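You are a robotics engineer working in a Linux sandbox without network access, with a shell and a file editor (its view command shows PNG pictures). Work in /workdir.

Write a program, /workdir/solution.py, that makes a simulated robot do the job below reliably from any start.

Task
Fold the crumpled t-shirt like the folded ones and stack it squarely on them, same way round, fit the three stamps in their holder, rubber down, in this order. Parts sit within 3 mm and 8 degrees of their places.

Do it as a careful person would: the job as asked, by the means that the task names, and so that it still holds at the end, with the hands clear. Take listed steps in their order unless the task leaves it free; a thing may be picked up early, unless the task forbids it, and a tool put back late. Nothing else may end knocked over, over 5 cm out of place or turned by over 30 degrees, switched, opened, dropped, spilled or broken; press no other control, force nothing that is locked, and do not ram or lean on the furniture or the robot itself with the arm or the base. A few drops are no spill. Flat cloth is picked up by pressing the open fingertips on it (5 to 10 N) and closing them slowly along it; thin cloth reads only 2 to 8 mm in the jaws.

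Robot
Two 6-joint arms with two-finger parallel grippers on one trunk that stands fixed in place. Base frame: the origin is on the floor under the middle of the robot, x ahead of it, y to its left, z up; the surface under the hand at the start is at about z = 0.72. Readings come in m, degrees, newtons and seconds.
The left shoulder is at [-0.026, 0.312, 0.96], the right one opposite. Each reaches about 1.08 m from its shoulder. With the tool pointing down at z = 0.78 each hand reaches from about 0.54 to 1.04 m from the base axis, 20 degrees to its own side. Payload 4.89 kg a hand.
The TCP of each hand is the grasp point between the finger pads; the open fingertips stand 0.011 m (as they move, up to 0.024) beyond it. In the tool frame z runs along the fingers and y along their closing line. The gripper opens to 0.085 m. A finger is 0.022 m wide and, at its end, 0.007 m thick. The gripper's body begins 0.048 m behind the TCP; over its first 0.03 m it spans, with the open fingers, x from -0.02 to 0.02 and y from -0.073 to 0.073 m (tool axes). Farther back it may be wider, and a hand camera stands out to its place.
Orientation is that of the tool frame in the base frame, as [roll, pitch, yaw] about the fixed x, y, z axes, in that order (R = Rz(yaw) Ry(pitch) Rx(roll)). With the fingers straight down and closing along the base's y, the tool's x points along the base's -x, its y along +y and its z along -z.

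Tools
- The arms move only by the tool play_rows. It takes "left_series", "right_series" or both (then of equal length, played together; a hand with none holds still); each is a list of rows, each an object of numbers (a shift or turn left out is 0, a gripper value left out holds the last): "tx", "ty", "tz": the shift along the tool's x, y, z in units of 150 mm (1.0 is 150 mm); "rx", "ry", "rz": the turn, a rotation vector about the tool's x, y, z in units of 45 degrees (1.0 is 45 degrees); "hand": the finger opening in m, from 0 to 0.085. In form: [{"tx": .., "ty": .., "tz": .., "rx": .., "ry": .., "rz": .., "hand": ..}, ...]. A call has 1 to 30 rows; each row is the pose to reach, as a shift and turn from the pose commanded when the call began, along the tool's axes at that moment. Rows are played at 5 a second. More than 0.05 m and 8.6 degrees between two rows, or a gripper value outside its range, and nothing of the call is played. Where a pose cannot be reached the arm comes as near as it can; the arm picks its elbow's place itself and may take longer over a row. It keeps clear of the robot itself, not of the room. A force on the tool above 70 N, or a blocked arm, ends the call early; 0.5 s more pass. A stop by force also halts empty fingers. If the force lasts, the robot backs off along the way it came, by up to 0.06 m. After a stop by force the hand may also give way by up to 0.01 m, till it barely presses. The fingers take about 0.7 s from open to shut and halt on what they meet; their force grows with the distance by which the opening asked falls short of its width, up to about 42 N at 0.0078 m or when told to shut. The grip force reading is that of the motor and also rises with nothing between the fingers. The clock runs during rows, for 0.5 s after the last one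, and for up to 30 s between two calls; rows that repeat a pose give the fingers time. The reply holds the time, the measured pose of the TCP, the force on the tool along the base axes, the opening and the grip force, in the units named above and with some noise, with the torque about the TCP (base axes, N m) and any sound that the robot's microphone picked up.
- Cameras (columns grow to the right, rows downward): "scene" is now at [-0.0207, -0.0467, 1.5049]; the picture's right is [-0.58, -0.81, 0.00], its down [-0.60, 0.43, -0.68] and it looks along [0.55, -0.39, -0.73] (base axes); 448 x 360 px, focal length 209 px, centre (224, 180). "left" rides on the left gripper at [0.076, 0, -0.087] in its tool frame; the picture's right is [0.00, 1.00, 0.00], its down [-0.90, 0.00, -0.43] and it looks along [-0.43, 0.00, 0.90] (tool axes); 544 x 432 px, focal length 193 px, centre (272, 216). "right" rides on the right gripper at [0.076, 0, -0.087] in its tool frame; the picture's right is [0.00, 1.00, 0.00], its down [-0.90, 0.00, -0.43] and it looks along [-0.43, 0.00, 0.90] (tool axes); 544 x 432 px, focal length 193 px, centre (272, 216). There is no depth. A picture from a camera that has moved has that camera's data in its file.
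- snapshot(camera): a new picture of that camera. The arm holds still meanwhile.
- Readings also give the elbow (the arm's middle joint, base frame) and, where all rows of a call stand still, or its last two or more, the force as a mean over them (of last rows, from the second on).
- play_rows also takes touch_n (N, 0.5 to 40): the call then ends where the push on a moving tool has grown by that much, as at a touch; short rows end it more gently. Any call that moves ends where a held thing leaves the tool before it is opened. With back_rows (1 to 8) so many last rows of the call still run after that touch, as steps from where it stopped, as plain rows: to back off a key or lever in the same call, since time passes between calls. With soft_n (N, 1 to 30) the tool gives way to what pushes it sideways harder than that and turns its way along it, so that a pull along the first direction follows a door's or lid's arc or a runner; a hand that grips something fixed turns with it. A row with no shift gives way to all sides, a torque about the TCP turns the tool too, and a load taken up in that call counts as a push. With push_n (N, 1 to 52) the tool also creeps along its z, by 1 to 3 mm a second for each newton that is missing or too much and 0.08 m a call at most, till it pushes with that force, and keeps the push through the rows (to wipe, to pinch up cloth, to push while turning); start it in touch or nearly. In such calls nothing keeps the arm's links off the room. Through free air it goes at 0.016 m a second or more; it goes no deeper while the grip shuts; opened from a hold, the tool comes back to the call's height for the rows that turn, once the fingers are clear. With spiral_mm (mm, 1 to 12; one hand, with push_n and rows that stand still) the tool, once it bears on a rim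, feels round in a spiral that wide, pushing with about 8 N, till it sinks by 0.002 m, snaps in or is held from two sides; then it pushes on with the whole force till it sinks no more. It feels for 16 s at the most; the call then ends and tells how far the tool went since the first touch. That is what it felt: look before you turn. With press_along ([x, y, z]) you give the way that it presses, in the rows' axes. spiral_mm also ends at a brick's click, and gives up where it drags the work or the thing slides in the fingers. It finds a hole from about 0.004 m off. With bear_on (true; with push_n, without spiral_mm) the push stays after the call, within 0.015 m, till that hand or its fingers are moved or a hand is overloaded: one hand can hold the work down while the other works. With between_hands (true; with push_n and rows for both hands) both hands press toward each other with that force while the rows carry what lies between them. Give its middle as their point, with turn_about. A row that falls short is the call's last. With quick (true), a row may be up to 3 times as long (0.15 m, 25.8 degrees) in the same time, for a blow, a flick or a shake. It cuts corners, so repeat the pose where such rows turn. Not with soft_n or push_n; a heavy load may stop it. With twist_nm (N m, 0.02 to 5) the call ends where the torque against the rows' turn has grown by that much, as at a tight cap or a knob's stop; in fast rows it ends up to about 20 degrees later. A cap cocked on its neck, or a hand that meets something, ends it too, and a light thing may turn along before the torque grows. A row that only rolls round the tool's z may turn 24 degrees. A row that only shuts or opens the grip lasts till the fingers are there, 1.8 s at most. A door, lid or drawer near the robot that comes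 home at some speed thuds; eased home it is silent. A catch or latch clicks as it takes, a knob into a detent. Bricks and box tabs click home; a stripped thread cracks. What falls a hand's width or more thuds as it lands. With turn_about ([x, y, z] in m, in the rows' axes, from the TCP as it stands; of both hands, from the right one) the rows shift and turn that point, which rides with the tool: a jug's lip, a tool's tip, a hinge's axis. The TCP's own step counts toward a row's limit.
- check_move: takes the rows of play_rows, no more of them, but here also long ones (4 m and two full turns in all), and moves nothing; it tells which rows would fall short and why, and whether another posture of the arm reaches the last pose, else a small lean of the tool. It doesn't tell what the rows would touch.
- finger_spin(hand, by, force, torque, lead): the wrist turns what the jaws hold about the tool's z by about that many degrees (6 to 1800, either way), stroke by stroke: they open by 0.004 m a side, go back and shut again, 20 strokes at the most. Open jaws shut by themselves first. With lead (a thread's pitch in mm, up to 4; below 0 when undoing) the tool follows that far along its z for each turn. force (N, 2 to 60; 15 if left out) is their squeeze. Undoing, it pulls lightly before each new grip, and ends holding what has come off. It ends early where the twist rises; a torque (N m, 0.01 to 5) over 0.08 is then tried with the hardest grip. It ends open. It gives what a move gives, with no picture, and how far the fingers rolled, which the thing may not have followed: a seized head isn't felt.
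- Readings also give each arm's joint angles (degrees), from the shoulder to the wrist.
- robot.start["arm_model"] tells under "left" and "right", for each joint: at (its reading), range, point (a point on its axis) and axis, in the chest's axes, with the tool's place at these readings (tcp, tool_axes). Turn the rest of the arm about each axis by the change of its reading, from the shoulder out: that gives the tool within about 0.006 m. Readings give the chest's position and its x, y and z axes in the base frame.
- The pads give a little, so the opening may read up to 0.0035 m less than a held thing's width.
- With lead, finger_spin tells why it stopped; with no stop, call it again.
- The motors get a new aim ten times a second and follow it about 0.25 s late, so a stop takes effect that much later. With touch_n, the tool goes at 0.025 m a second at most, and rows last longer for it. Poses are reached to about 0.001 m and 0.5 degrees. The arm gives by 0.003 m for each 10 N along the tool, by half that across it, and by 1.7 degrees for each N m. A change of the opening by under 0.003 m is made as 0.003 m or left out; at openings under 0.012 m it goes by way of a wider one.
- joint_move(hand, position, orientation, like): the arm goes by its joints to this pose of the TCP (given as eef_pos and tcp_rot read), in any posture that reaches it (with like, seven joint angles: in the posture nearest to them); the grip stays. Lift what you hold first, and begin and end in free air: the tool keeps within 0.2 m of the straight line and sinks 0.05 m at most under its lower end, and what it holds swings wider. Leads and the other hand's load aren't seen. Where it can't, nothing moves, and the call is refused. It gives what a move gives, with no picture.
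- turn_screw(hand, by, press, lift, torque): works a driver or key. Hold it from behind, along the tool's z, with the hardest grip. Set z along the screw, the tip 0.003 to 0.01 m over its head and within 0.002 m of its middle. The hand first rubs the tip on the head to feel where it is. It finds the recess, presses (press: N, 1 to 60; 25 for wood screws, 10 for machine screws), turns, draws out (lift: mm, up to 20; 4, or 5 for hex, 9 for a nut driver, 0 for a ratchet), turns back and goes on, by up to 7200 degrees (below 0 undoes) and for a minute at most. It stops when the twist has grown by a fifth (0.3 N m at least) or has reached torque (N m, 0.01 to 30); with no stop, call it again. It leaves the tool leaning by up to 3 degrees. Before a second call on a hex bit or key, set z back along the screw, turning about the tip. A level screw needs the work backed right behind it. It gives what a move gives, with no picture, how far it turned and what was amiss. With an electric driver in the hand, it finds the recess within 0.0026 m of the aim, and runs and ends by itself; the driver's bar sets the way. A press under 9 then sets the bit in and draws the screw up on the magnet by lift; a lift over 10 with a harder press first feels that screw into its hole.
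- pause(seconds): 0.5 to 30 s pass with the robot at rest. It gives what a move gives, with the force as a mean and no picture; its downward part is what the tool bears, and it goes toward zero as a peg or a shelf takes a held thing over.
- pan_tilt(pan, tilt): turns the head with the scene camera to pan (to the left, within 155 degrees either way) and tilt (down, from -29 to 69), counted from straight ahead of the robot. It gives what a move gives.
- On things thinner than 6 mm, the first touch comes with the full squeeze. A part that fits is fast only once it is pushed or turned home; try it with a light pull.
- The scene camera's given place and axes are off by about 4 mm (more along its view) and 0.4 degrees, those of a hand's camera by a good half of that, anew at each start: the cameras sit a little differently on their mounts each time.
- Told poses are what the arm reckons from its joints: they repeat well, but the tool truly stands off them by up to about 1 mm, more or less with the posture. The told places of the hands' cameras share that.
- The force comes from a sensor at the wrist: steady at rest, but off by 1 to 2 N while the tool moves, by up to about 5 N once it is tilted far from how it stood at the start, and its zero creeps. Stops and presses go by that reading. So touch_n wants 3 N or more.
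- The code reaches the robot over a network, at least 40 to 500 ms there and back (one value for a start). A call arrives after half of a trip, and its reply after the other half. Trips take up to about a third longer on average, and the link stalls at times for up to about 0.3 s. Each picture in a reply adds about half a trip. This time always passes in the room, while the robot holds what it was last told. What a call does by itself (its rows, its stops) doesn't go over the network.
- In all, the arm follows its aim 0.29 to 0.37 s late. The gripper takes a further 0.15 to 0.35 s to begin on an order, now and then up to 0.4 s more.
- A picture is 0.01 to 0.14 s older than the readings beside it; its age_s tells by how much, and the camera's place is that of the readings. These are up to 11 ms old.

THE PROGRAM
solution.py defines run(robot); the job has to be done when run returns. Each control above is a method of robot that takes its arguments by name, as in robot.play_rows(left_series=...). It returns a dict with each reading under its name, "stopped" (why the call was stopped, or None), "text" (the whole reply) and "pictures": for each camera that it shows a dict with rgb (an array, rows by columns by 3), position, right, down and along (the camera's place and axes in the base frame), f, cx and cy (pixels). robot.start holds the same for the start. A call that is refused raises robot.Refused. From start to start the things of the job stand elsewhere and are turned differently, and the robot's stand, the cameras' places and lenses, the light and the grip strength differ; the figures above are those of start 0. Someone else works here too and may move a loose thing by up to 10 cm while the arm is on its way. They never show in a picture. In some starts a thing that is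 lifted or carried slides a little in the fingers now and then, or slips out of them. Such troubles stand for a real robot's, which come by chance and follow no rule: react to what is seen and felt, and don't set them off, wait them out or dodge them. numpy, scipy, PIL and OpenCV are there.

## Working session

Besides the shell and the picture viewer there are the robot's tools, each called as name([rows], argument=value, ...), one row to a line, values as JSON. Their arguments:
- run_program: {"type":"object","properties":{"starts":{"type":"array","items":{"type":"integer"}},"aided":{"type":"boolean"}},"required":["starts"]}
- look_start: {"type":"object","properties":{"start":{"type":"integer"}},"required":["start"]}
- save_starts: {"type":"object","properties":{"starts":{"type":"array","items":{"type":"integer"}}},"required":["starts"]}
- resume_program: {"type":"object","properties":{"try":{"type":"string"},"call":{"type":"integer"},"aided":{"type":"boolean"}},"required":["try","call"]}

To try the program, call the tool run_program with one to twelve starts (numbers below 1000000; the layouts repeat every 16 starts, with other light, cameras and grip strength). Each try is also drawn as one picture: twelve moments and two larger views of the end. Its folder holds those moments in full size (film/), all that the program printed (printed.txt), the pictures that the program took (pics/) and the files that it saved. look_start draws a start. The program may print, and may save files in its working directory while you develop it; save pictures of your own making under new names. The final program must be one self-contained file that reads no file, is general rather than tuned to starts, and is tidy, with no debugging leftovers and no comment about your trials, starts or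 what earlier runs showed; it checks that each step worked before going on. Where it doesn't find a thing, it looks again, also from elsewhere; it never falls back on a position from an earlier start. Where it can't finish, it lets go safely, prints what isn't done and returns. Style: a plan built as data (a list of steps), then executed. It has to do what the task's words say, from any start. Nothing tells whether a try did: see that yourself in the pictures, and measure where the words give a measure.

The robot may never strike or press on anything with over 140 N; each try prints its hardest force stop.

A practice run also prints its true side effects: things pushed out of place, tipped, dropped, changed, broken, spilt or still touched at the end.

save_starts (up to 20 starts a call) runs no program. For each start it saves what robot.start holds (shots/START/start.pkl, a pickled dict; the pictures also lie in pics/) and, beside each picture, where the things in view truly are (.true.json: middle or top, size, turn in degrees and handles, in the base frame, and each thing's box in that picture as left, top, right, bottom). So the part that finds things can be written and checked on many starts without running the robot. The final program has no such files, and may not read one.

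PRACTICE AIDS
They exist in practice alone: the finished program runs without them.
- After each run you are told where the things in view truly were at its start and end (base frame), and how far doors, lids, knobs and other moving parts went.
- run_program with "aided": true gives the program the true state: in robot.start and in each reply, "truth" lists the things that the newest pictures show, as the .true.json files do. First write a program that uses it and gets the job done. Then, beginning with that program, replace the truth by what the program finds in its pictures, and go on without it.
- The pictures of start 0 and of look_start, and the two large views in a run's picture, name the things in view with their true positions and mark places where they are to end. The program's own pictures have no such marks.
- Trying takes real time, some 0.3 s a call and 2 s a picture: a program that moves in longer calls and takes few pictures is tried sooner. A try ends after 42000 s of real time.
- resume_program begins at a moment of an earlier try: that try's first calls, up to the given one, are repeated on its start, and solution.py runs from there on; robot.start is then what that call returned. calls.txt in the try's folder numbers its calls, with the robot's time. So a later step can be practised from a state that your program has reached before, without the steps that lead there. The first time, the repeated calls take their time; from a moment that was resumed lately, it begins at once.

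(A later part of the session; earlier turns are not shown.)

```bash
cd /workdir; cat src/b_see.py src/c_shirt.py src/d_room.py
```

```text
# ---------------------------------------------------------------- seeing

SHIRT_TINT = vec(-0.305, 0, 0.075)


class Grid:
    """A square-celled map of the table's plane: rows run along x, columns along y."""

    def __init__(self, low, high, cell):
        self.low, self.cell = np.asarray(low, float), cell
        axes = [np.arange(a, b, cell) for a, b in zip(low, high)]
        self.points = np.stack(np.meshgrid(*axes, indexing="ij"), -1)

    def read(self, values, points, outside=0.0):
        index = np.moveaxis((np.asarray(points) - self.low) / self.cell, -1, 0)
        found = ndimage.map_coordinates(np.asarray(values, np.float32), index.reshape(2, -1), order=1, cval=outside)
        return found.reshape(index.shape[1:])

    def depth(self, mask):
        """Distance to the mask's border: positive inside, negative outside."""
        inside, outside = (cv2.distanceTransform(m.astype(np.uint8), cv2.DIST_L2, 5) for m in (mask, ~mask))
        return (np.minimum(inside, 1e4) - np.minimum(outside, 1e4) + np.where(mask, -0.5, 0.5)) * self.cell

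    def grown(self, mask, by):
        return self.depth(mask) > -by

    def opened(self, mask, by):
        return mask & self.grown(self.depth(mask) > by, by + self.cell)

    def closed(self, mask, by):
        return ~self.opened(~mask, by)

    def ring(self, mask, inner, outer):
        return abs(self.depth(mask) + (inner + outer) / 2) < (outer - inner) / 2

    def inside(self, corners):
        cells = np.round((corners - self.low) / self.cell).astype(np.int32)
        return cv2.fillPoly(np.zeros(self.points.shape[:2], np.uint8), [cells[:, ::-1].copy()], 1) > 0

    def area(self, mask):
        return mask.sum() * self.cell ** 2

    def outline(self, mask, spacing=0.004):
        contours, _ = cv2.findContours(mask.astype(np.uint8), cv2.RETR_EXTERNAL, cv2.CHAIN_APPROX_NONE)
        ring = max(contours, key=cv2.contourArea)[:, 0, ::-1] * self.cell + self.low
        points, normals = resampled(ndimage.gaussian_filter1d(ring, 1.0, axis=0, mode="wrap"), spacing)
        return points + normals * self.cell / 2, normals


def resampled(ring, spacing):
    """Evenly spaced points round a closed line, anticlockwise, and their outward normals."""
    following = np.roll(ring, -1, axis=0)
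    if np.sum(ring[:, 0] * following[:, 1] - ring[:, 1] * following[:, 0]) < 0:
        ring = ring[::-1]
    ring = np.vstack([ring, ring[:1]])
    run = np.append(0, np.cumsum(norm(np.diff(ring, axis=0))))
    at = np.linspace(0, run[-1], max(8, int(run[-1] / spacing)), endpoint=False)
    points = np.stack([np.interp(at, run, ring[:, k]) for k in (0, 1)], -1)
    return points, turned(unit(np.roll(points, -1, axis=0) - np.roll(points, 1, axis=0)), -90)


def project(picture, xy, z):
    offset = np.concatenate([xy, np.broadcast_to(z, xy.shape[:-1])[..., None]], -1) - picture["position"]
    depth = np.maximum(offset @ picture["along"], 1e-4)
    return (picture["cx"] - 0.5 + picture["f"] * (offset @ picture["right"]) / depth,
            picture["cy"] - 0.5 + picture["f"] * (offset @ picture["down"]) / depth)


class View:
    """A picture laid on one level, as if seen from straight above. A hand's gap masks its fingers."""

    def __init__(self, picture, grid, z, gap=None):
        self.picture, self.grid, self.z = picture, grid, z
        self.u, self.v = u, v = project(picture, grid.points, z)
        rows, columns = picture["rgb"].shape[:2]
        self.seen = (u > 1) & (v > 1) & (u < columns - 2) & (v < rows - 2)
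        if gap is not None:
            aside, below = abs(u - picture["cx"]) / picture["f"], (v - picture["cy"]) / picture["f"]
            finger = 4.0 * gap - 0.05
            self.seen &= ~((below > 0.05) & (aside > finger) & (aside < finger + 0.37))
            self.seen &= ~((below > 0.31) & (aside > finger)) & (below < 0.62)
        self.rgb = self.laid(cv2.GaussianBlur(np.asarray(picture["rgb"], np.float32), (0, 0), 0.6))
        red, green, blue = np.moveaxis(np.log(self.rgb + 4) + np.float32(picture.get("balance", 0)), -1, 0)
        self.light, self.red_blue, self.red_green, self.green_blue = green, red - blue, red - green, green - blue

    def laid(self, image):
        return cv2.remap(image, self.u.astype(np.float32), self.v.astype(np.float32), cv2.INTER_LINEAR)

    def blue(self):
        return self.seen & (self.red_blue < -0.17) & (self.green_blue < 0.07)

    def red(self):
        return self.seen & (self.red_green > 0.45) & (self.green_blue < 0.35)

    def green(self):
        return self.seen & (self.red_green < -0.08) & (self.green_blue > 0.16)

    def yellow(self):
        return self.seen & (self.green_blue - 1.5 * self.red_green > 0.3) & (self.red_green > -0.05)

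    def orange(self):
        glaring = (self.rgb[..., 0] > 250) & (self.red_green > 0.25) & (self.red_blue > 0.65)
        return self.seen & (glaring | (self.red_green > 0.3) & (self.green_blue > 0.42) & (self.red_blue > 0.88))

    def wooden(self):
        return self.seen & (self.red_blue > 0.47)

    def plain(self):
        """Wide, even stretches that are neither cloth, nor floor, nor the robot's dark base."""
        shades = cv2.GaussianBlur(np.log(np.asarray(self.picture["rgb"], np.float32) + 10), (0, 0), 1.5)
        shades = np.dstack([shades[..., 1], 1.5 * (shades[..., 0] - shades[..., 2])])
        slope = np.sqrt(np.sum(np.square(np.gradient(shades, axis=(0, 1))), (0, 3)))
        even = self.seen & (self.laid(slope) < 0.015) & ~self.blue() & ~self.wooden()
        even &= self.light > np.percentile(np.append(self.light[self.seen], 0), 90) - 0.85
        return joined(blobs(self.grid, self.grid.opened(even, 0.012), 0.03), self.grid)


def colour_balance(views):
    """What has to be added to one camera's log colours to give the shirts in its views their usual tint."""
    tints = np.vstack([np.dstack([view.red_green, 0 * view.light, -view.green_blue])[view.grid.opened(view.blue(), 0.02)]
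                       for view in views])
    return np.clip(SHIRT_TINT - np.median(tints, 0), -0.1, 0.1) if len(tints) > 150 else np.zeros(3)


def blobs(grid, mask, least_area=0.0):
    """The mask's connected parts, the largest first."""
    labels, _ = ndimage.label(mask)
    areas = np.bincount(labels.ravel())[1:] * grid.cell ** 2
    return [labels == i + 1 for i in np.argsort(-areas) if areas[i] >= least_area]


def joined(pieces, grid):
    return sum(pieces, np.zeros(grid.points.shape[:2], bool))


def hull(mask):
    filled = np.zeros(mask.shape, np.uint8)
    if mask.any():
        cv2.fillConvexPoly(filled, cv2.convexHull(np.int32(np.argwhere(mask)[:, ::-1])), 1)
    return filled > 0


def box_round(points):
    """The place of the smallest rectangle round the points, with its x along the short side."""
    middle, size, angle = cv2.minAreaRect(np.float32(points * 1000))
    return vec(*np.divide(middle, 1000), angle + 90 * (size[0] > size[1]))


# ---------------------------------------------------------------- the shirt
# The shirt's own frame: the origin is the top of the collar, and x points from the hem to the collar.

SHIRT_LENGTH, SHIRT_AREA = 0.425, 0.138
PACKET_LENGTH, PACKET_WIDTH = 0.215, 0.184
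PACKET_MIDDLE, PRINT_X = vec(-PACKET_LENGTH / 2, 0), -0.144
NECKLINE = [(-0.012, 0.0), (-0.009, 0.025), (0.0, 0.048), (-0.012, 0.056)]
OPEN_SIDE = NECKLINE + [(-0.046, 0.133), (-0.105, 0.238), (-0.196, 0.197), (-0.18, 0.155), (-SHIRT_LENGTH, 0.148)]
FOLDED_SIDE = NECKLINE + [(-0.028, PACKET_WIDTH / 2), (-SHIRT_LENGTH, 0.085)]
SLANTED_SIDE = FOLDED_SIDE[:-1] + OPEN_SIDE[-1:]
PACKET_SIDE = FOLDED_SIDE[:-1] + [(-PACKET_LENGTH, 0.088)]
DOUBLED_SIDE = [(-0.004, 0.0), (-0.004, 0.06), (-0.012, 0.09), (-0.2, PACKET_WIDTH / 2)]


def pattern(left, right, keep=lambda x, y: x < 1):
    """Points and normals of the outline with these two sides, or of the part of it that is kept."""
    points, normals = resampled(np.vstack([left, np.multiply(right[:0:-1], (1, -1))]), 0.008)
    return points[keep(*points.T)], normals[keep(*points.T)]


def sleeveless(x, y):
    return (x < -0.22) | (abs(y) < 0.115)


FLAT = pattern(OPEN_SIDE, OPEN_SIDE)
HEM = pattern(OPEN_SIDE, OPEN_SIDE, lambda x, y: x < -0.32)
SHOULDERS = pattern(OPEN_SIDE, OPEN_SIDE, lambda x, y: (x > -0.07) & (abs(y) < 0.16))
CUFF = pattern(OPEN_SIDE, OPEN_SIDE, lambda x, y: (y > 0.165) & (0.91 * y - 0.41 * x > 0.228))
BODY = pattern(OPEN_SIDE, OPEN_SIDE, sleeveless)
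HALF_OPEN = pattern(FOLDED_SIDE, OPEN_SIDE, sleeveless)
STRIP = pattern(FOLDED_SIDE, FOLDED_SIDE)
STAGES = {1: (BODY, pattern(SLANTED_SIDE, OPEN_SIDE, sleeveless), HALF_OPEN),
          -1: (HALF_OPEN, pattern(FOLDED_SIDE, SLANTED_SIDE), STRIP)}
PACKET = pattern(PACKET_SIDE, PACKET_SIDE)
DOUBLED = pattern(DOUBLED_SIDE, DOUBLED_SIDE)

Print = namedtuple("Print", "middle collarwards")


def rigid_fit(own, found, weights):
    a, b = (np.average(points, axis=0, weights=weights) for points in (own, found))
    moments = ((own - a) * weights[:, None]).T @ (found - b)
    angle = np.degrees(np.arctan2(moments[0, 1] - moments[1, 0], np.trace(moments)))
    return vec(*(b - turned(a, angle)), angle)


def nearness(a, b):
    return np.exp(-norm(a[:, None] - b[None]) ** 2 / (2 * 0.08 ** 2))


class Fit:
    """A pattern laid on the cloth's outline, and bent a little to follow it."""

    def __init__(self, cloth, shape, place):
        tree = cKDTree(np.hstack([cloth.outline, 0.02 * cloth.normals]))
        self.place, self.own = np.array(place, float), shape[0]
        self.pull = np.zeros_like(self.own)
        kernel = nearness(self.own, self.own)
        for reach, bend in [(0.035, False)] * 3 + [(0.022, False)] * 4 + [(0.025, True)] * 4 + [(0.017, True)] * 3:
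            normals = turned(shape[1], self.place[2])
            distance, index = tree.query(np.hstack([self.at(self.own), 0.02 * normals]))
            weights = np.maximum(1 - (distance / reach) ** 2, 0) + 1e-6
            if bend:
                misses = cloth.outline[index] - placed(self.own, self.place)
                self.pull = np.linalg.solve(kernel + np.diag(0.7 / weights), misses)
            else:
                self.place = rigid_fit(self.own, cloth.outline[index], weights)
        self.share = np.mean(np.clip(2 - distance / 0.007, 0, 1))

    def bend(self):
        return norm(self.at(self.own) - placed(self.own, self.place)).max()

    def at(self, own):
        own = np.asarray(own, float)
        return placed(own, self.place) + (nearness(own.reshape(-1, 2), self.own) @ self.pull).reshape(own.shape)


class Cloth:
    """The largest piece of blue cloth in a view, with its print."""

    def __init__(self, view, ignore=False):
        self.view, self.grid = view, view.grid
        grid = self.grid
        pieces = blobs(grid, grid.opened(view.blue() & ~np.asarray(ignore), 0.003), 0.008)
        if not pieces:
            raise Setback("the shirt is not in view")
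        self.print, printed = self.find_print(pieces[0])
        self.mask = ndimage.binary_fill_holes(blobs(grid, pieces[0] | printed)[0])
        self.points, self.area = grid.points[self.mask], grid.area(self.mask)
        self.middle = self.points.mean(0)
        self.outline, self.normals = grid.outline(self.mask)
        self.whole = grid.area(grid.grown(self.mask, 0.005) & ~view.seen) < 0.0002

    def find_print(self, blue):
        """The print (heart, flower and leaf in a row), if its heart shows, and the cells that it covers."""
        grid, view = self.grid, self.view
        hearts = blobs(grid, hull(blue) & grid.grown(blue, 0.03) & view.red(), 0.0003)
        if not hearts:
            return None, np.zeros_like(blue)
        heart = grid.points[hearts[0]].mean(0)
        marks = ndimage.binary_fill_holes(grid.closed(blue | hearts[0], 0.06)) & ~blue & view.seen
        marks &= norm(grid.points - heart) < 0.125
        marks &= grid.grown(grid.opened(marks, 0.004), 0.006)
        beside = marks & ~grid.grown(hearts[0], 0.005) & (view.green() | (norm(grid.points - heart) < 0.08))
        if grid.area(beside) < 0.0002:
            return None, marks
        across = unit(grid.points[beside].mean(0) - heart)
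        return Print(heart + 0.049 * across, turned(across, 90)), marks

    def find(self, shape, angles=range(-180, 180, 5)):
        """The best fit of a pattern anywhere on the outline."""
        own, own_angles = shape[0], bearing(shape[1])
        centre, cell = own.mean(0), 0.008
        low, guesses = self.middle - 0.5, []
        for angle in angles:
            i, j = np.nonzero(abs(wrap(bearing(self.normals)[:, None] - own_angles - angle)) < 15)
            spots = self.outline[i] - turned(own[j] - centre, angle)
            hits = np.zeros((126, 126, len(own)), bool)
            hits[(*np.clip((spots - low) / cell, 0, 125).astype(int).T, j)] = True
            votes = ndimage.maximum_filter(hits, (2, 2, 1)).sum(-1)
            peak = np.unravel_index(votes.argmax(), votes.shape)
            guesses.append((votes.max(), vec(*(low + cell * np.array(peak) - turned(centre, angle)), angle)))
        guesses.sort(key=lambda guess: -guess[0])
        return max((Fit(self, shape, place) for _, place in guesses[:12]), key=lambda fit: fit.share)

    def packet(self):
        """The fit of the folded shirt's outline, print up, or None."""
        if self.print:
            origin = self.print.middle - PRINT_X * self.print.collarwards
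            return Fit(self, PACKET, (*origin, bearing(self.print.collarwards)))

    def tips(self):
        """The points of the outline that stand out from the cloth's bulk, the farthest out first."""
        depth = self.grid.depth(self.mask)
        out = -self.grid.read(self.grid.depth(depth > 0.6 * depth.max()), self.outline)
        peaks = np.flatnonzero(out == ndimage.maximum_filter1d(out, 15, mode="wrap"))
        return self.outline[peaks[np.argsort(-out[peaks])]]

    def ends(self):
        """The two ends of a drawn-out shirt along one side, the collar's if the print shows; the heart's end first."""
        spans = norm(self.outline[:, None] - self.outline)
        ends = self.outline[list(np.unravel_index(spans.argmax(), spans.shape))]
        aside = turned(unit(ends[0] - ends[1]), 90)
        aside *= np.sign(aside @ (self.print.collarwards if self.print else vec(1, 0)))
        return self.outline[[np.argmax(self.outline @ (turned(aside, way) + 0.6 * aside)) for way in (90, -90)]]

    def slack_edge(self):
        """The narrow tip of a shirt pulled into a triangle, and the direction of the straight edge that leaves it."""
        tip, far = sorted(self.ends(), key=lambda end: np.sum(norm(self.points - end) < 0.12))
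        i = norm(self.outline - tip).argmin()
        edges = [self.outline[(i + way * np.arange(12, 56)) % len(self.outline)] for way in (1, -1)]
        edge = min(edges, key=lambda points: unit(points[-1] - points[0]) @ unit(far - tip))
        along = unit(edge[-1] - edge[0])
        straight = np.ptp(edge @ turned(along, 90)) < 0.016
        return (tip, along) if straight and 0.15 < along @ unit(far - tip) < 0.88 else None

    def creased(self, place, low, high):
        """The share of a box, given in the shirt's own frame, that shows creases."""
        own = unplaced(self.grid.points, place)
        fine, coarse = (cv2.GaussianBlur(self.view.light, (0, 0), size / self.grid.cell) for size in (0.003, 0.014))
        return np.mean(abs(fine - coarse)[((low < own) & (own < high)).all(-1)] > 0.04)

    def edge(self, near, inwards, within=0.03):
        """Where the cloth begins on the line through near."""
        line = near + np.arange(-within, within, 0.001)[:, None] * inwards
        on = self.grid.read(self.mask, line) > 0.5
        return line[np.argmax(on)] if on.any() and not on[0] else near

    def nearest(self, point):
        return self.outline[norm(self.outline - point).argmin()]

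    def inwards(self, point):
        return unit(self.points[norm(self.points - point) < 0.045].mean(0) - point)


# ---------------------------------------------------------------- the room

ROOM_GRID = Grid((0.1, -1.3), (1.3, 1.3), 0.008)
TALL_Z = 1.0
PILE_Z = 0.762


class Room:
    """Where the tables are clear, where tall things stand and where shirts and the holder may lie."""

    def __init__(self, views):
        self.grid = grid = ROOM_GRID
        plain, seen = [view.plain() for view in views], sum(view.seen for view in views)

        def agreed(colour):
            return sum(colour(view) for view in views) >= np.maximum(1, 0.55 * seen)

        self.table = grid.opened(grid.grown(sum(plain) >= np.clip(seen, 1, 2), 0.021), 0.04)
        self.shirts = self.on_table(grid.closed(agreed(View.blue), 0.02), 0.01)
        self.holders = self.on_table(grid.closed(agreed(View.orange), 0.01), 0.004)
        shirts, holders = joined(self.shirts, grid), joined(self.holders, grid)
        bare = [mask & self.table | view.blue() & grid.grown(shirts, 0.05) for view, mask in zip(views, plain)]
        tall = self.tall(views, bare) & ~grid.grown(shirts | holders, 0.075)
        self.tall_distance = -grid.depth(joined(blobs(grid, tall, 0.007), grid))
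        self.litter = agreed(View.wooden) & ~grid.grown(shirts, 0.01)
        self.clear = self.vacant = self.clear_depth = None
        self.chance = np.random.default_rng(0)

    def on_table(self, mask, least_area):
        pieces = [ndimage.binary_fill_holes(piece) for piece in blobs(self.grid, mask, least_area)]
        return [piece for piece in pieces if self.table[self.grid.ring(piece, 0.03, 0.12)].mean() > 0.15]

    def tall(self, views, bare):
        """Places behind clear table over which no camera sees through to bare table."""
        grid, solid = self.grid, np.zeros_like(self.table)
        for z in np.arange(0.86, TALL_Z, 0.02):
            through = np.zeros_like(solid)
            for view, mask in zip(views, bare):
                eye = vec(*view.picture["position"])
                behind = eye[:2] + (grid.points - eye[:2]) * (eye[2] - TABLE_Z) / (eye[2] - z)
                through |= grid.read(grid.grown(mask, 0.015), behind) > 0.5
            solid |= ~through
        nearer = [grid.points - unit(grid.points) * step for step in np.arange(0.05, 0.4, 0.05)]
        return grid.opened(solid & ~self.table & (grid.read(self.table, nearer).max(0) > 0.5), 0.012)

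    def settle(self, pile, heap):
        """Counts the table under the crumpled shirt as clear, but not that round the pile and small things."""
        grid = self.grid
        table = self.table | grid.grown(heap, 0.07) & hull(self.table & grid.grown(heap, 0.2))
        self.clear = table & ~grid.grown(pile | self.litter, 0.015)
        self.vacant = grid.closed(table, 0.08) & ~grid.grown(pile | joined(self.holders, grid), 0.02)
        self.clear_depth = grid.depth(self.clear)

    def note(self, taken=(), put=()):
        """Notes the spots from which stamps are taken, and those where stamps are put."""
        for spot in taken:
            self.clear |= self.vacant & (norm(self.grid.points - spot) < 0.075)
        for spot in put:
            self.clear &= norm(self.grid.points - spot) > 0.04
        self.clear_depth = self.grid.depth(self.clear)

    def middle(self, piece):
        return self.grid.points[piece].mean(0)

    def tall_distance_at(self, points):
        return np.maximum(self.grid.read(self.tall_distance, points, 1.0), 0)

    def clearance(self, points):
        return self.grid.read(self.clear_depth, points, -1.0)

    def places(self, shape, count):
        """Places at which a flat shape lies on clear table, and its margin at each."""
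        spots = self.grid.points[::2, ::2][self.clear_depth[::2, ::2] > 0.08]
        spots = spots[np.max([norm(spots - foot) for foot in ARM_FOOT.values()], 0) < 1.0]
        if not len(spots):
            raise Setback("no clear table is within reach")
        angles, middle = np.arange(-180, 180, 10.0), (np.min(shape, 0) + np.max(shape, 0)) / 2
        origins = spots[:, None] - turned(middle, angles)
        places = np.dstack([origins, np.broadcast_to(angles, origins.shape[:2])]).reshape(-1, 3)
        rings = np.vstack([resampled(middle + (shape - middle) * size, 0.045)[0] for size in (0.8, 0.6, 0.4, 0.15)])
        margins = self.clearance(placed(np.vstack([resampled(shape, 0.04)[0], rings]), places[:, None])).min(-1)
        scatter = self.chance.uniform(0, 0.03, len(places))
        best = fitting(margins)
        best = best[np.argsort(-np.minimum(margins, 0.03)[best] - scatter[best])[:count]]
        return places[best], margins[best]


def fitting(margins):
    """The indices of the positive margins, or of the widest ones where there are hardly any such."""
    return np.flatnonzero(margins > min(0.0, margins.max() - 0.012))


def varied(places, margins, count):
    """The indices of the places with the widest margins, with no more of one angle than is worth it."""
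    order = np.argsort(-margins)
    ranks = np.tril(places[order, 2][:, None] == places[order, 2]).sum(1)
    return order[np.argsort(0.15 * ranks / count - margins[order])[:count]]
```

```bash
cd /workdir; cat src/e_ways.py src/f_worker.py
```

```text
# ---------------------------------------------------------------- finding room for the arms
# A track is a row of poses of the closed fingertips, and begins where they take hold. Choices of
# tracks come as an array (choice, track, pose, 6). A way gives each track a hand and its TCP poses.
# A margin is the distance by which something keeps within its limits.

PARKED = {hand: pose((0.02, 0.77 * SIDE[hand]), 1.2, 60 * SIDE[hand]) for hand in HANDS}
DODGES = np.vstack([lean * heading(np.arange(0, 360, 90)) for lean in (16, 32)])
PINCH_LEAN = 12
AMPLE, ENOUGH, BARELY = 0.06, -0.003, -0.008
BERTH, TRAVEL_BERTH = 0.017, 0.04
RISES = ((0.93, ()), (1.07, ()), (0.93, HANDS[:1]), (0.93, HANDS[1:]), (0.93, HANDS), (1.23, ()))
BETWEEN = 4

Way = namedtuple("Way", "poses margin")


def tracks_at(tracks, places):
    """Tracks given in a thing's own frame, for each of its places."""
    tracks, places = np.asarray(tracks), np.reshape(places, (-1, 1, 1, 3))
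    return pose(placed(tracks[..., :2], places), tracks[..., 2], tracks[..., 3] + places[..., 2],
                turned(tracks[..., 4:], places[..., 2]))


def chained(*parts):
    """Tracks put together from their parts; a part with one choice goes with all choices of the others."""
    parts = [np.array(part, ndmin=4) for part in parts]
    count = max(len(part) for part in parts)
    return np.concatenate([np.broadcast_to(part, (count, *part.shape[1:])) for part in parts], 2)


def soft_least(*margins):
    margins = np.clip(np.broadcast_arrays(*margins, AMPLE), -1, 1)
    return -0.012 * np.log(np.exp(-margins / 0.012).sum(0))


def filled(hand, poses, pivots=None):
    """The poses with others in between, on arcs round the pivots or else round the arm's foot."""
    facing = 0.0 if pivots is None else 90 * SIDE[hand]
    pivots = np.broadcast_to(ARM_FOOT[hand] if pivots is None else pivots, poses[:, :2].shape)
    out = poses[:, :2] - pivots
    columns = [*pivots.T, norm(out), wrap(bearing(out) - facing) + facing, *poses[:, 2:].T]
    steps = np.arange((len(poses) - 1) * BETWEEN + 1) / BETWEEN
    x, y, radius, angle, *rest = (np.interp(steps, np.arange(len(poses)), column) for column in columns)
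    return np.column_stack([np.stack([x, y], -1) + radius[:, None] * heading(angle), *rest])


def arm_margin(room, hand, p, berth=BERTH):
    """The arm's margin to its limits, to the trunk and, beyond the berth, to tall things."""
    stretch, links = posture(hand, p).stretch, arm_links(hand, p)
    margins = [STRETCH_LIMIT + 0.01 - stretch, stretch - STRETCH_LEAST, 0.002 * (ROLL_LIMIT - abs(roll(hand, p))),
               clear_of_itself(links)]
    if room:
        spots = np.moveaxis(np.linspace(links[..., :7, 0, :], links[..., :7, 1, :], 7), 0, -3)
        gaps = np.hypot(room.tall_distance_at(spots[..., :2]), np.maximum(spots[..., 2] - TALL_Z, 0)) - LINK_RADII[:7]
        margins.append(gaps.min((-1, -2)) - berth)
    return np.min(margins, 0)


def both_margin(room, poses, berth=BERTH):
    poses = {**PARKED, **poses}
    apart = arms_apart(poses["left"], poses["right"])
    return np.minimum(apart, np.minimum(*(arm_margin(room, hand, poses[hand], berth) for hand in HANDS)))


def finely(poses):
    """The poses on the straight steps through each hand's row of poses."""
    return {hand: np.linspace(p[:-1], p[1:], 5, axis=1).reshape(-1, 6) for hand, p in poses.items()}


def closing_way(p):
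    """The way in which the outer finger closes at a pinch; the fingers lean a little that way."""
    line = heading(p[..., 3] + 90)
    return line * np.sign(np.round(dot(line, p[..., 4:]), 3))


def with_approach(poses):
    """The poses of a track, after that from which its pinch begins."""
    first = poses[..., :1, :]
    return np.concatenate([first + pose(-0.02 * closing_way(first), 0.02), poses], -2)


def hand_poses(room, hand, tracks, role, flip, dodge, pinch_too=vec(0)):
    """One hand's TCP poses for one track of each choice, and their margins; a dodge is added to its lean."""
    tips = tracks[:, role]
    poses = tips.copy()
    if dodge is not None:
        sideways = heading(tips[:, 0, 3])
        poses[:, 0, 4:] += sideways * np.clip(0.7 * dot(sideways, dodge), -PINCH_LEAN, PINCH_LEAN) * pinch_too[:, None]
        poses[:, 1:, 4:] += dodge
    for _ in range(2):
        poses[..., :3] = tips[..., :3] - fingertip(0) * pointing(poses)
        if dodge is not None:
            poses[:, 1:] = within_reach(hand, poses[:, 1:])
    poses[..., 3] += flip
    if tracks.shape[1] == 2:
        across = wrap(bearing(SIDE[hand] * (tips - tracks[:, 1 - role])) - 90)
        poses[..., 3] = np.unwrap(poses[..., 3] - across, period=360) + across
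        poses[..., 3] -= 360 * np.round(roll(hand, poses).mean(-1, keepdims=True) / 360)
    else:
        poses[..., 3] -= 360 * np.round(roll(hand, poses) / 360)
    awkward = 0.0004 * norm(poses[..., 4:] - tips[..., 4:]).max(-1) + 0.00003 * abs(roll(hand, poses)).max(-1)
    awkward += 0.0001 * abs(np.diff(poses[..., 3])).sum(-1)
    return poses, np.minimum(arm_margin(room, hand, with_approach(poses)).min(-1), AMPLE - awkward)


def dodging_poses(room, hand, tracks, role, flip, wanted):
    """The same, with the hand leaning out of the way where room is tight; at the pinch it leans sideways only."""
    poses, margins = hand_poses(room, hand, tracks, role, flip, vec(0, 0))
    tight = np.flatnonzero((-0.08 < margins) & (margins < wanted))
    at_pinch = arm_margin(room, hand, with_approach(poses[tight, :1])).min(-1) < wanted - 0.005
    outwards = tracks[tight, role, -1, :2] - tracks[tight, role - 1, -1, :2]
    for dodge in DODGES if len(tight) else ():
        leaning, gains = hand_poses(room, hand, tracks[tight], role, flip, dodge, at_pinch)
        if tracks.shape[1] == 2:
            gains = np.minimum(gains, norm(outwards) - 0.11 - 0.0042 * unit(outwards) @ dodge)
        better = gains > margins[tight] + 0.005
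        poses[tight[better]], margins[tight[better]] = leaning[better], np.minimum(gains[better], wanted + 0.004)
    return poses, margins


def ways_for(room, tracks, wanted, may_lean=True):
    """All choices of tracks, for each way of sharing them out to the hands and of turning these."""
    for order in itertools.permutations(HANDS, tracks.shape[1]):
        variants = [[dodging_poses(room, hand, tracks, role, flip, wanted) if may_lean else
                     hand_poses(room, hand, tracks, role, flip, None) for flip in (0, 180)]
                    for role, hand in enumerate(order)]
        for chosen in itertools.product(*variants):
            poses, margins = dict(zip(order, (p for p, _ in chosen))), [margin for _, margin in chosen]
            hopeful, apart = np.min(margins, 0) > -0.04, np.full(len(tracks), -0.2)
            both = {**PARKED, **{hand: p[hopeful] for hand, p in poses.items()}}
            apart[hopeful] = arms_apart(both["left"], both["right"]).min(-1)
            yield Way(poses, soft_least(*margins, apart))


def margins_of(room, tracks):
    """The best margin that each choice of tracks has."""
    return np.max([way.margin for way in ways_for(room, tracks, 0.022)], 0)


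def best_way(room, tracks, merits=AMPLE, may_lean=True):
    """The best way through one of the choices, filled in; merits are other margins of the choices."""
    ways = list(ways_for(room, np.asarray(tracks), 0.01, may_lean))
    scores = soft_least([way.margin for way in ways], merits)
    best = (-np.inf, None)
    for index in np.argsort(-scores, axis=None)[:25]:
        variant, choice = np.unravel_index(index, scores.shape)
        poses = {hand: p[choice] for hand, p in ways[variant].poses.items()}
        pivots = sum(poses.values())[:, :2] / 2 if len(poses) == 2 else None
        poses = {hand: filled(hand, p, pivots) for hand, p in poses.items()}
        if may_lean:
            poses = {hand: np.vstack([p[:1], within_reach(hand, p[1:])]) for hand, p in poses.items()}
        margin = both_margin(room, finely({hand: with_approach(p) for hand, p in poses.items()})).min()
        best = max(best, (soft_least(margin, scores[variant, choice]), Way(poses, margin)), key=lambda pair: pair[0])
    return best[1]


def hand_clearance(hand, p):
    """How far a leaning hand keeps above the pile or, when it is lower than that, above its own fingertips."""
    lowest = (arm_links(hand, p)[..., :5, :, 2].min(-1) - LINK_RADII[:5]).min(-1)
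    return lowest - np.minimum(p[..., 2] + fingertip(0) * pointing(p)[..., 2], PILE_Z + 0.02) + 0.01


def pivoted(p, turns):
    """The poses p turned about the fingertips: round the vertical, sideways and along the closing line."""
    change = pose((0, 0), 0, turns[..., 0], turned(turns[..., 1:], p[..., 3]))
    change[..., :3] = fingertip(0) * (pointing(p) - pointing(p + change))
    return p + change


def eased(room, poses, swing):
    """The hands' poses, pivoted as far as it takes to have room and no farther, and what these are worth."""
    chance, count, shape = np.random.default_rng(0), len(next(iter(poses.values()))), (50, 1, len(poses), 3)
    turns, limits = np.zeros(3), np.array([(10, PINCH_LEAN, 0)] + [(45, 80, 60)] * (count - 1))[:, None]
    for size in np.geomspace(swing, 1, 16):
        steps = size * chance.standard_normal(shape) * (chance.random(shape) < 0.4)
        tried = np.clip(turns + np.vstack([0 * steps[:1], steps]), -limits, limits)
        both = {hand: pivoted(p, tried[..., k, :]) for k, (hand, p) in enumerate(poses.items())}
        margins = np.min([both_margin(room, both), *(hand_clearance(hand, p) for hand, p in both.items())], 0)
        worth = np.minimum(margins, 0.012) - 0.004 * np.sum((tried / np.maximum(limits, 1)) ** 2, (-1, -2))
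        turns = tried[worth.argmax(0), np.arange(count)]
    return {hand: pivoted(p, turns[:, k]) for k, (hand, p) in enumerate(poses.items())}, worth.max(0)


def tight_way(room, tracks):
    """The best way along two tracks that the arms can follow only by leaning the hands far over."""
    ways = [eased(room, {hand: p[0] for hand, p in way.poses.items()}, 30) for way in ways_for(room, tracks, 0, False)]
    poses, _ = max(ways, key=lambda way: way[1].min() + way[1][0] + way[1][-1])
    pivots = sum(poses.values())[:, :2] / 2
    poses, _ = eased(room, {hand: filled(hand, p, pivots) for hand, p in poses.items()}, 5)
    return Way(poses, both_margin(room, finely({hand: with_approach(p) for hand, p in poses.items()})).min())


def above(hand, p, height, slant):
    """The pose p taken up to this height, on a slant towards the arm's foot."""
    rise, inwards = max(0, height - p[2]), ARM_FOOT[hand] - p[:2]
    return within_reach(hand, p + pose(np.clip(norm(inwards) - 0.38, 0, slant * rise) * unit(inwards), rise))


def shortfall(room, poses, leeway):
    """By how much a route lacks the leeway; near its ends it need not have more room than these have."""
    poses = finely(poses)
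    margins = both_margin(room, poses, TRAVEL_BERTH)
    wanted = [margins[end] + 0.2 * np.min([norm(p[:, :3] - p[end, :3]) + (norm(p[-1] - p[0]) < 1) for p in poses.values()], 0)
              for end in (0, -1)]
    return np.max(np.minimum(leeway, np.minimum(*wanted)) - margins)


def route(room, here, goals, leeway):
    """Rows of poses for both hands through free air: the plainest route that has room."""
    best = (np.inf, None)
    for plainest in range(3):
        for height, slanting in RISES if room else RISES[-1:]:
            up, over = ({hand: above(hand, p, height, 3 * (hand in slanting)) for hand, p in ends.items()}
                        for ends in (here, goals))
            detours = ([[]],
                       [[{**up, hand: over[hand]}] for hand in HANDS],
                       [[{**up, hand: PARKED[hand]}, {**over, hand: PARKED[hand]}] for hand in HANDS] + [[PARKED]])
            for detour in detours[plainest]:
                stations = [here, up, *detour, over, goals]
                poses = {hand: filled(hand, np.array([station[hand] for station in stations])) for hand in HANDS}
                poses = {hand: np.vstack([within_reach(hand, p[:-1]), p[-1:]]) for hand, p in poses.items()}
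                best = min(best, (shortfall(room, poses, leeway), poses), key=lambda pair: pair[0])
                if best[0] < 0.006:
                    return poses
    return best[1]


def legs_of(poses, speed, first=0, last=-1, gaps={}):
    """The legs through filled poses, from one of the original poses to a later one."""
    stations = range(0, len(next(iter(poses.values()))), BETWEEN)
    return [Leg({hand: p[i + 1] for hand, p in poses.items()}, speed, gaps) for i in range(stations[first], stations[last])]


# ---------------------------------------------------------------- looking and handling

CAMERA_BACK = 0.076
FULL_GAP = 0.016
PINCH_PUSH = 6
VANTAGES = [(0.40, 0.80, 1.28), (0.62, 0.72, 1.22), (0.62, 0.25, 1.25), (0.42, 0.22, 1.28),
            (0.30, 0.90, 1.25), (0.50, 0.50, 1.32), (0.75, 0.45, 1.15)]


class Worker(Arms):
    """The two arms, and what is known of the room and the things in it."""

    def __init__(self, robot):
        super().__init__(robot)
        self.vantages, self.overviews = itertools.cycle(VANTAGES), {"left": [], "right": [], "scene": []}
        self.room = self.pile = self.holder = self.flat_places = None
        self.shirt_near = self.shirt_angle = self.heart_end = self.cloth = None
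        self.stamps_near, self.combed = {}, set()
        self.way, self.leeway, self.setbacks = None, 0.015, 0

    def move(self, *legs):
        """Plays the legs; if they end early, the arms are given more room from then on."""
        reply = self.play(*legs)
        if cut_short(reply):
            self.leeway += 0.0 if "left the tool" in reply["text"] else 0.01
            raise Setback(f"a move ended early ({reply['stopped'] or 'out of reach'})")

    def travel(self, goals, gaps={}):
        """Takes hands through free air to these poses; a hand that has none is parked."""
        poses = route(self.room, {hand: self.pose(hand) for hand in HANDS}, {**PARKED, **goals}, self.leeway)
        self.move(*legs_of(poses, BRISK, 0, 1), *legs_of(poses, FAST, 1, -2, gaps), *legs_of(poses, BRISK, -2, -1, gaps))

    def view(self, hand, middle, z, half, cell):
        return View(self.snapshot(hand), Grid(middle - half, middle + half, cell), z, self.gap(hand))

    def look(self, middle, height, z=TABLE_Z, half=0.42, cell=0.002, turn=0):
        """A view of the place from the hand that gets over it best."""
        choices = []
        for hand, lean in itertools.product(HANDS, range(0, 60, 5)):
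            outwards = unit(middle - ARM_FOOT[hand])
            p = pose(middle, z, bearing(outwards) / 2 + turn, outwards * lean)
            p[:3] -= height * pointing(p)
            choices.append((min(both_margin(self.room, {hand: p}), 0.03) - 0.0003 * lean, hand, p))
        _, hand, p = max(choices, key=lambda choice: choice[0])
        self.travel({hand: p}, {hand: OPEN})
        return self.view(hand, middle, z, half, cell)

    def look_closely(self, middle, z, half, cell, yaw=90.0):
        """Two views from straight above and from opposite sides, so that the camera's errors cancel."""
        choices = []
        for hand, turn in itertools.product(HANDS, range(-75, 91, 15)):
            yaws = yaw + turn + vec(0, 180)
            poses = pose(middle + CAMERA_BACK * heading(yaws), z + 0.115, yaws)
            poses[:, 3] -= 360 * np.round(roll(hand, poses) / 360)
            choices.append((min(both_margin(self.room, {hand: poses}).min(), 0.03) - 0.0003 * abs(turn), hand, poses))
        _, hand, poses = max(choices, key=lambda choice: choice[0])
        for p in sorted(poses, key=lambda p: abs(p[3] - self.pose(hand)[3])):
            self.travel({hand: p}, {hand: OPEN})
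            yield self.view(hand, middle, z, half, cell)

    def pinch(self, way, span=0.04):
        """Presses the open fingertips on the cloth's edge and closes them along it, the inner one resting."""
        todo = {hand: poses[0] for hand, poses in way.poses.items()}
        inwards = {hand: pose(closing_way(p), 0) for hand, p in todo.items()}
        for attempt in range(3):
            down = {hand: raised(p, 0.003 + fingertip(span) - fingertip(0)) + inwards[hand] * (0.008 * attempt - span / 2)
                    for hand, p in todo.items()}
            if attempt == 0:
                over = [{hand: within_reach(hand, raised(p, by)) for hand, p in down.items()} for by in (0.05, 0.035, 0.02)]
                self.travel(max(over, key=lambda poses: min(both_margin(self.room, poses), 0)), dict.fromkeys(todo, span))
                self.move(Leg(down, 0.1))
                self.check_cloth_unmoved(next(iter(todo)))
                self.way, self.cloth, self.heart_end = way, None, None
            else:
                self.move(grip_leg(todo, span), Leg({hand: raised(p, 0.02) for hand, p in down.items()}, GENTLE),
                          Leg(down, 0.1))
            rest = {hand: self.aim(hand) for hand in todo}
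            closing = [Leg({hand: p + inwards[hand] * span / 2 * share for hand, p in rest.items()}, span / 1.1,
                           dict.fromkeys(todo, span * (1 - share))) for share in (1 / 3, 2 / 3, 1)]
            self.play(*[grip_leg(todo, span)] * 3, *closing, grip_leg(todo, 0.0), push_n=PINCH_PUSH)
            if max(map(self.gap, todo)) > FULL_GAP:
                self.move(grip_leg(todo, 0.0))
            if max(map(self.gap, todo)) > FULL_GAP:
                raise Setback("the fingers met something hard")
            todo = {hand: p for hand, p in todo.items() if self.gap(hand) < EMPTY_GAP}
            if not todo:
                return
        raise Setback("the fingers caught no cloth")

    def check_cloth_unmoved(self, hand):
        cloth, view = self.cloth, self.view(hand, self.pose(hand)[:2], self.cloth.view.z, 0.09, 0.003)
        depth, unprinted = (cloth.grid.read(cloth.grid.depth(mask), view.grid.points)
                            for mask in (cloth.mask, ~cloth.mask | cloth.view.blue()))
        gone = view.seen & (depth > 0.012) & (unprinted > 0.045) & (view.red_blue > -0.1)
        come = view.blue() & (depth < -0.03) & (from_pile(self, view.grid.points) > 0.04)
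        if view.grid.area(gone | come) > 0.001 * (1 + 2 * self.setbacks):
            raise Setback("the shirt no longer lies as it was seen")

    def carry(self, *legs):
        """Moves what the hands hold, and makes sure that they still do."""
        self.move(*legs)
        if not all(map(self.holds, self.way.poses)):
            raise Setback("it slipped out of the fingers")

    def release(self, by=0.026, sweep=0.0):
        """Opens the fingers, sweeps on to comb down what they held, and draws them back along themselves."""
        poses, self.way = self.way.poses, None
        for length in np.linspace(sweep, 0, 4):
            swept = {hand: self.aim(hand) + pose(length * unit(p[-1, :2] - p[-2, :2]), 0) for hand, p in poses.items()}
            if both_margin(self.room, swept) > ENOUGH:
                break
        back = {hand: p - np.append(0.04 * pointing(p), np.zeros(3)) for hand, p in swept.items()}
        exits, _ = eased(self.room, {hand: np.array([swept[hand], p, raised(p, 0.05)]) for hand, p in back.items()}, 12)
        back, up = ({hand: p[k] for hand, p in exits.items()} for k in (1, 2))
        self.move(Leg({}, gaps={hand: min(self.gap(hand) + by, OPEN) for hand in poses}), Leg(swept, 0.08),
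                  Leg(back, 0.12), Leg(up if both_margin(self.room, up) > ENOUGH else back, BRISK))

    def thread_to(self, goals):
        """Takes the hands the short way to these poses, where the arms are close to each other."""
        poses, _ = eased(self.room, {hand: np.linspace(self.pose(hand), p, 5) for hand, p in goals.items()}, 12)
        self.move(*legs_of(poses, BRISK))

    def let_go(self):
        """Sets down whatever is still held: at the end of its way if that is near, else back where it lay."""
        self.cloth = None
        if not self.way:
            return
        poses = self.way.poses
        off = sum(norm(p[:, :3] - self.pose(hand)[:3]) for hand, p in poses.items()) / len(poses)
        if off[-1] > 0.04 and any(map(self.holds, poses)):
            self.shirt_near = np.mean([p[0, :2] for p in poses.values()], 0)
            with contextlib.suppress(Setback):
                self.play(*[Leg({hand: raised(p[i], 0.006) for hand, p in poses.items()}, GENTLE)
                            for i in range(off.argmin(), -1, -1)])
        with contextlib.suppress(Setback):
            self.release(0.02)
```

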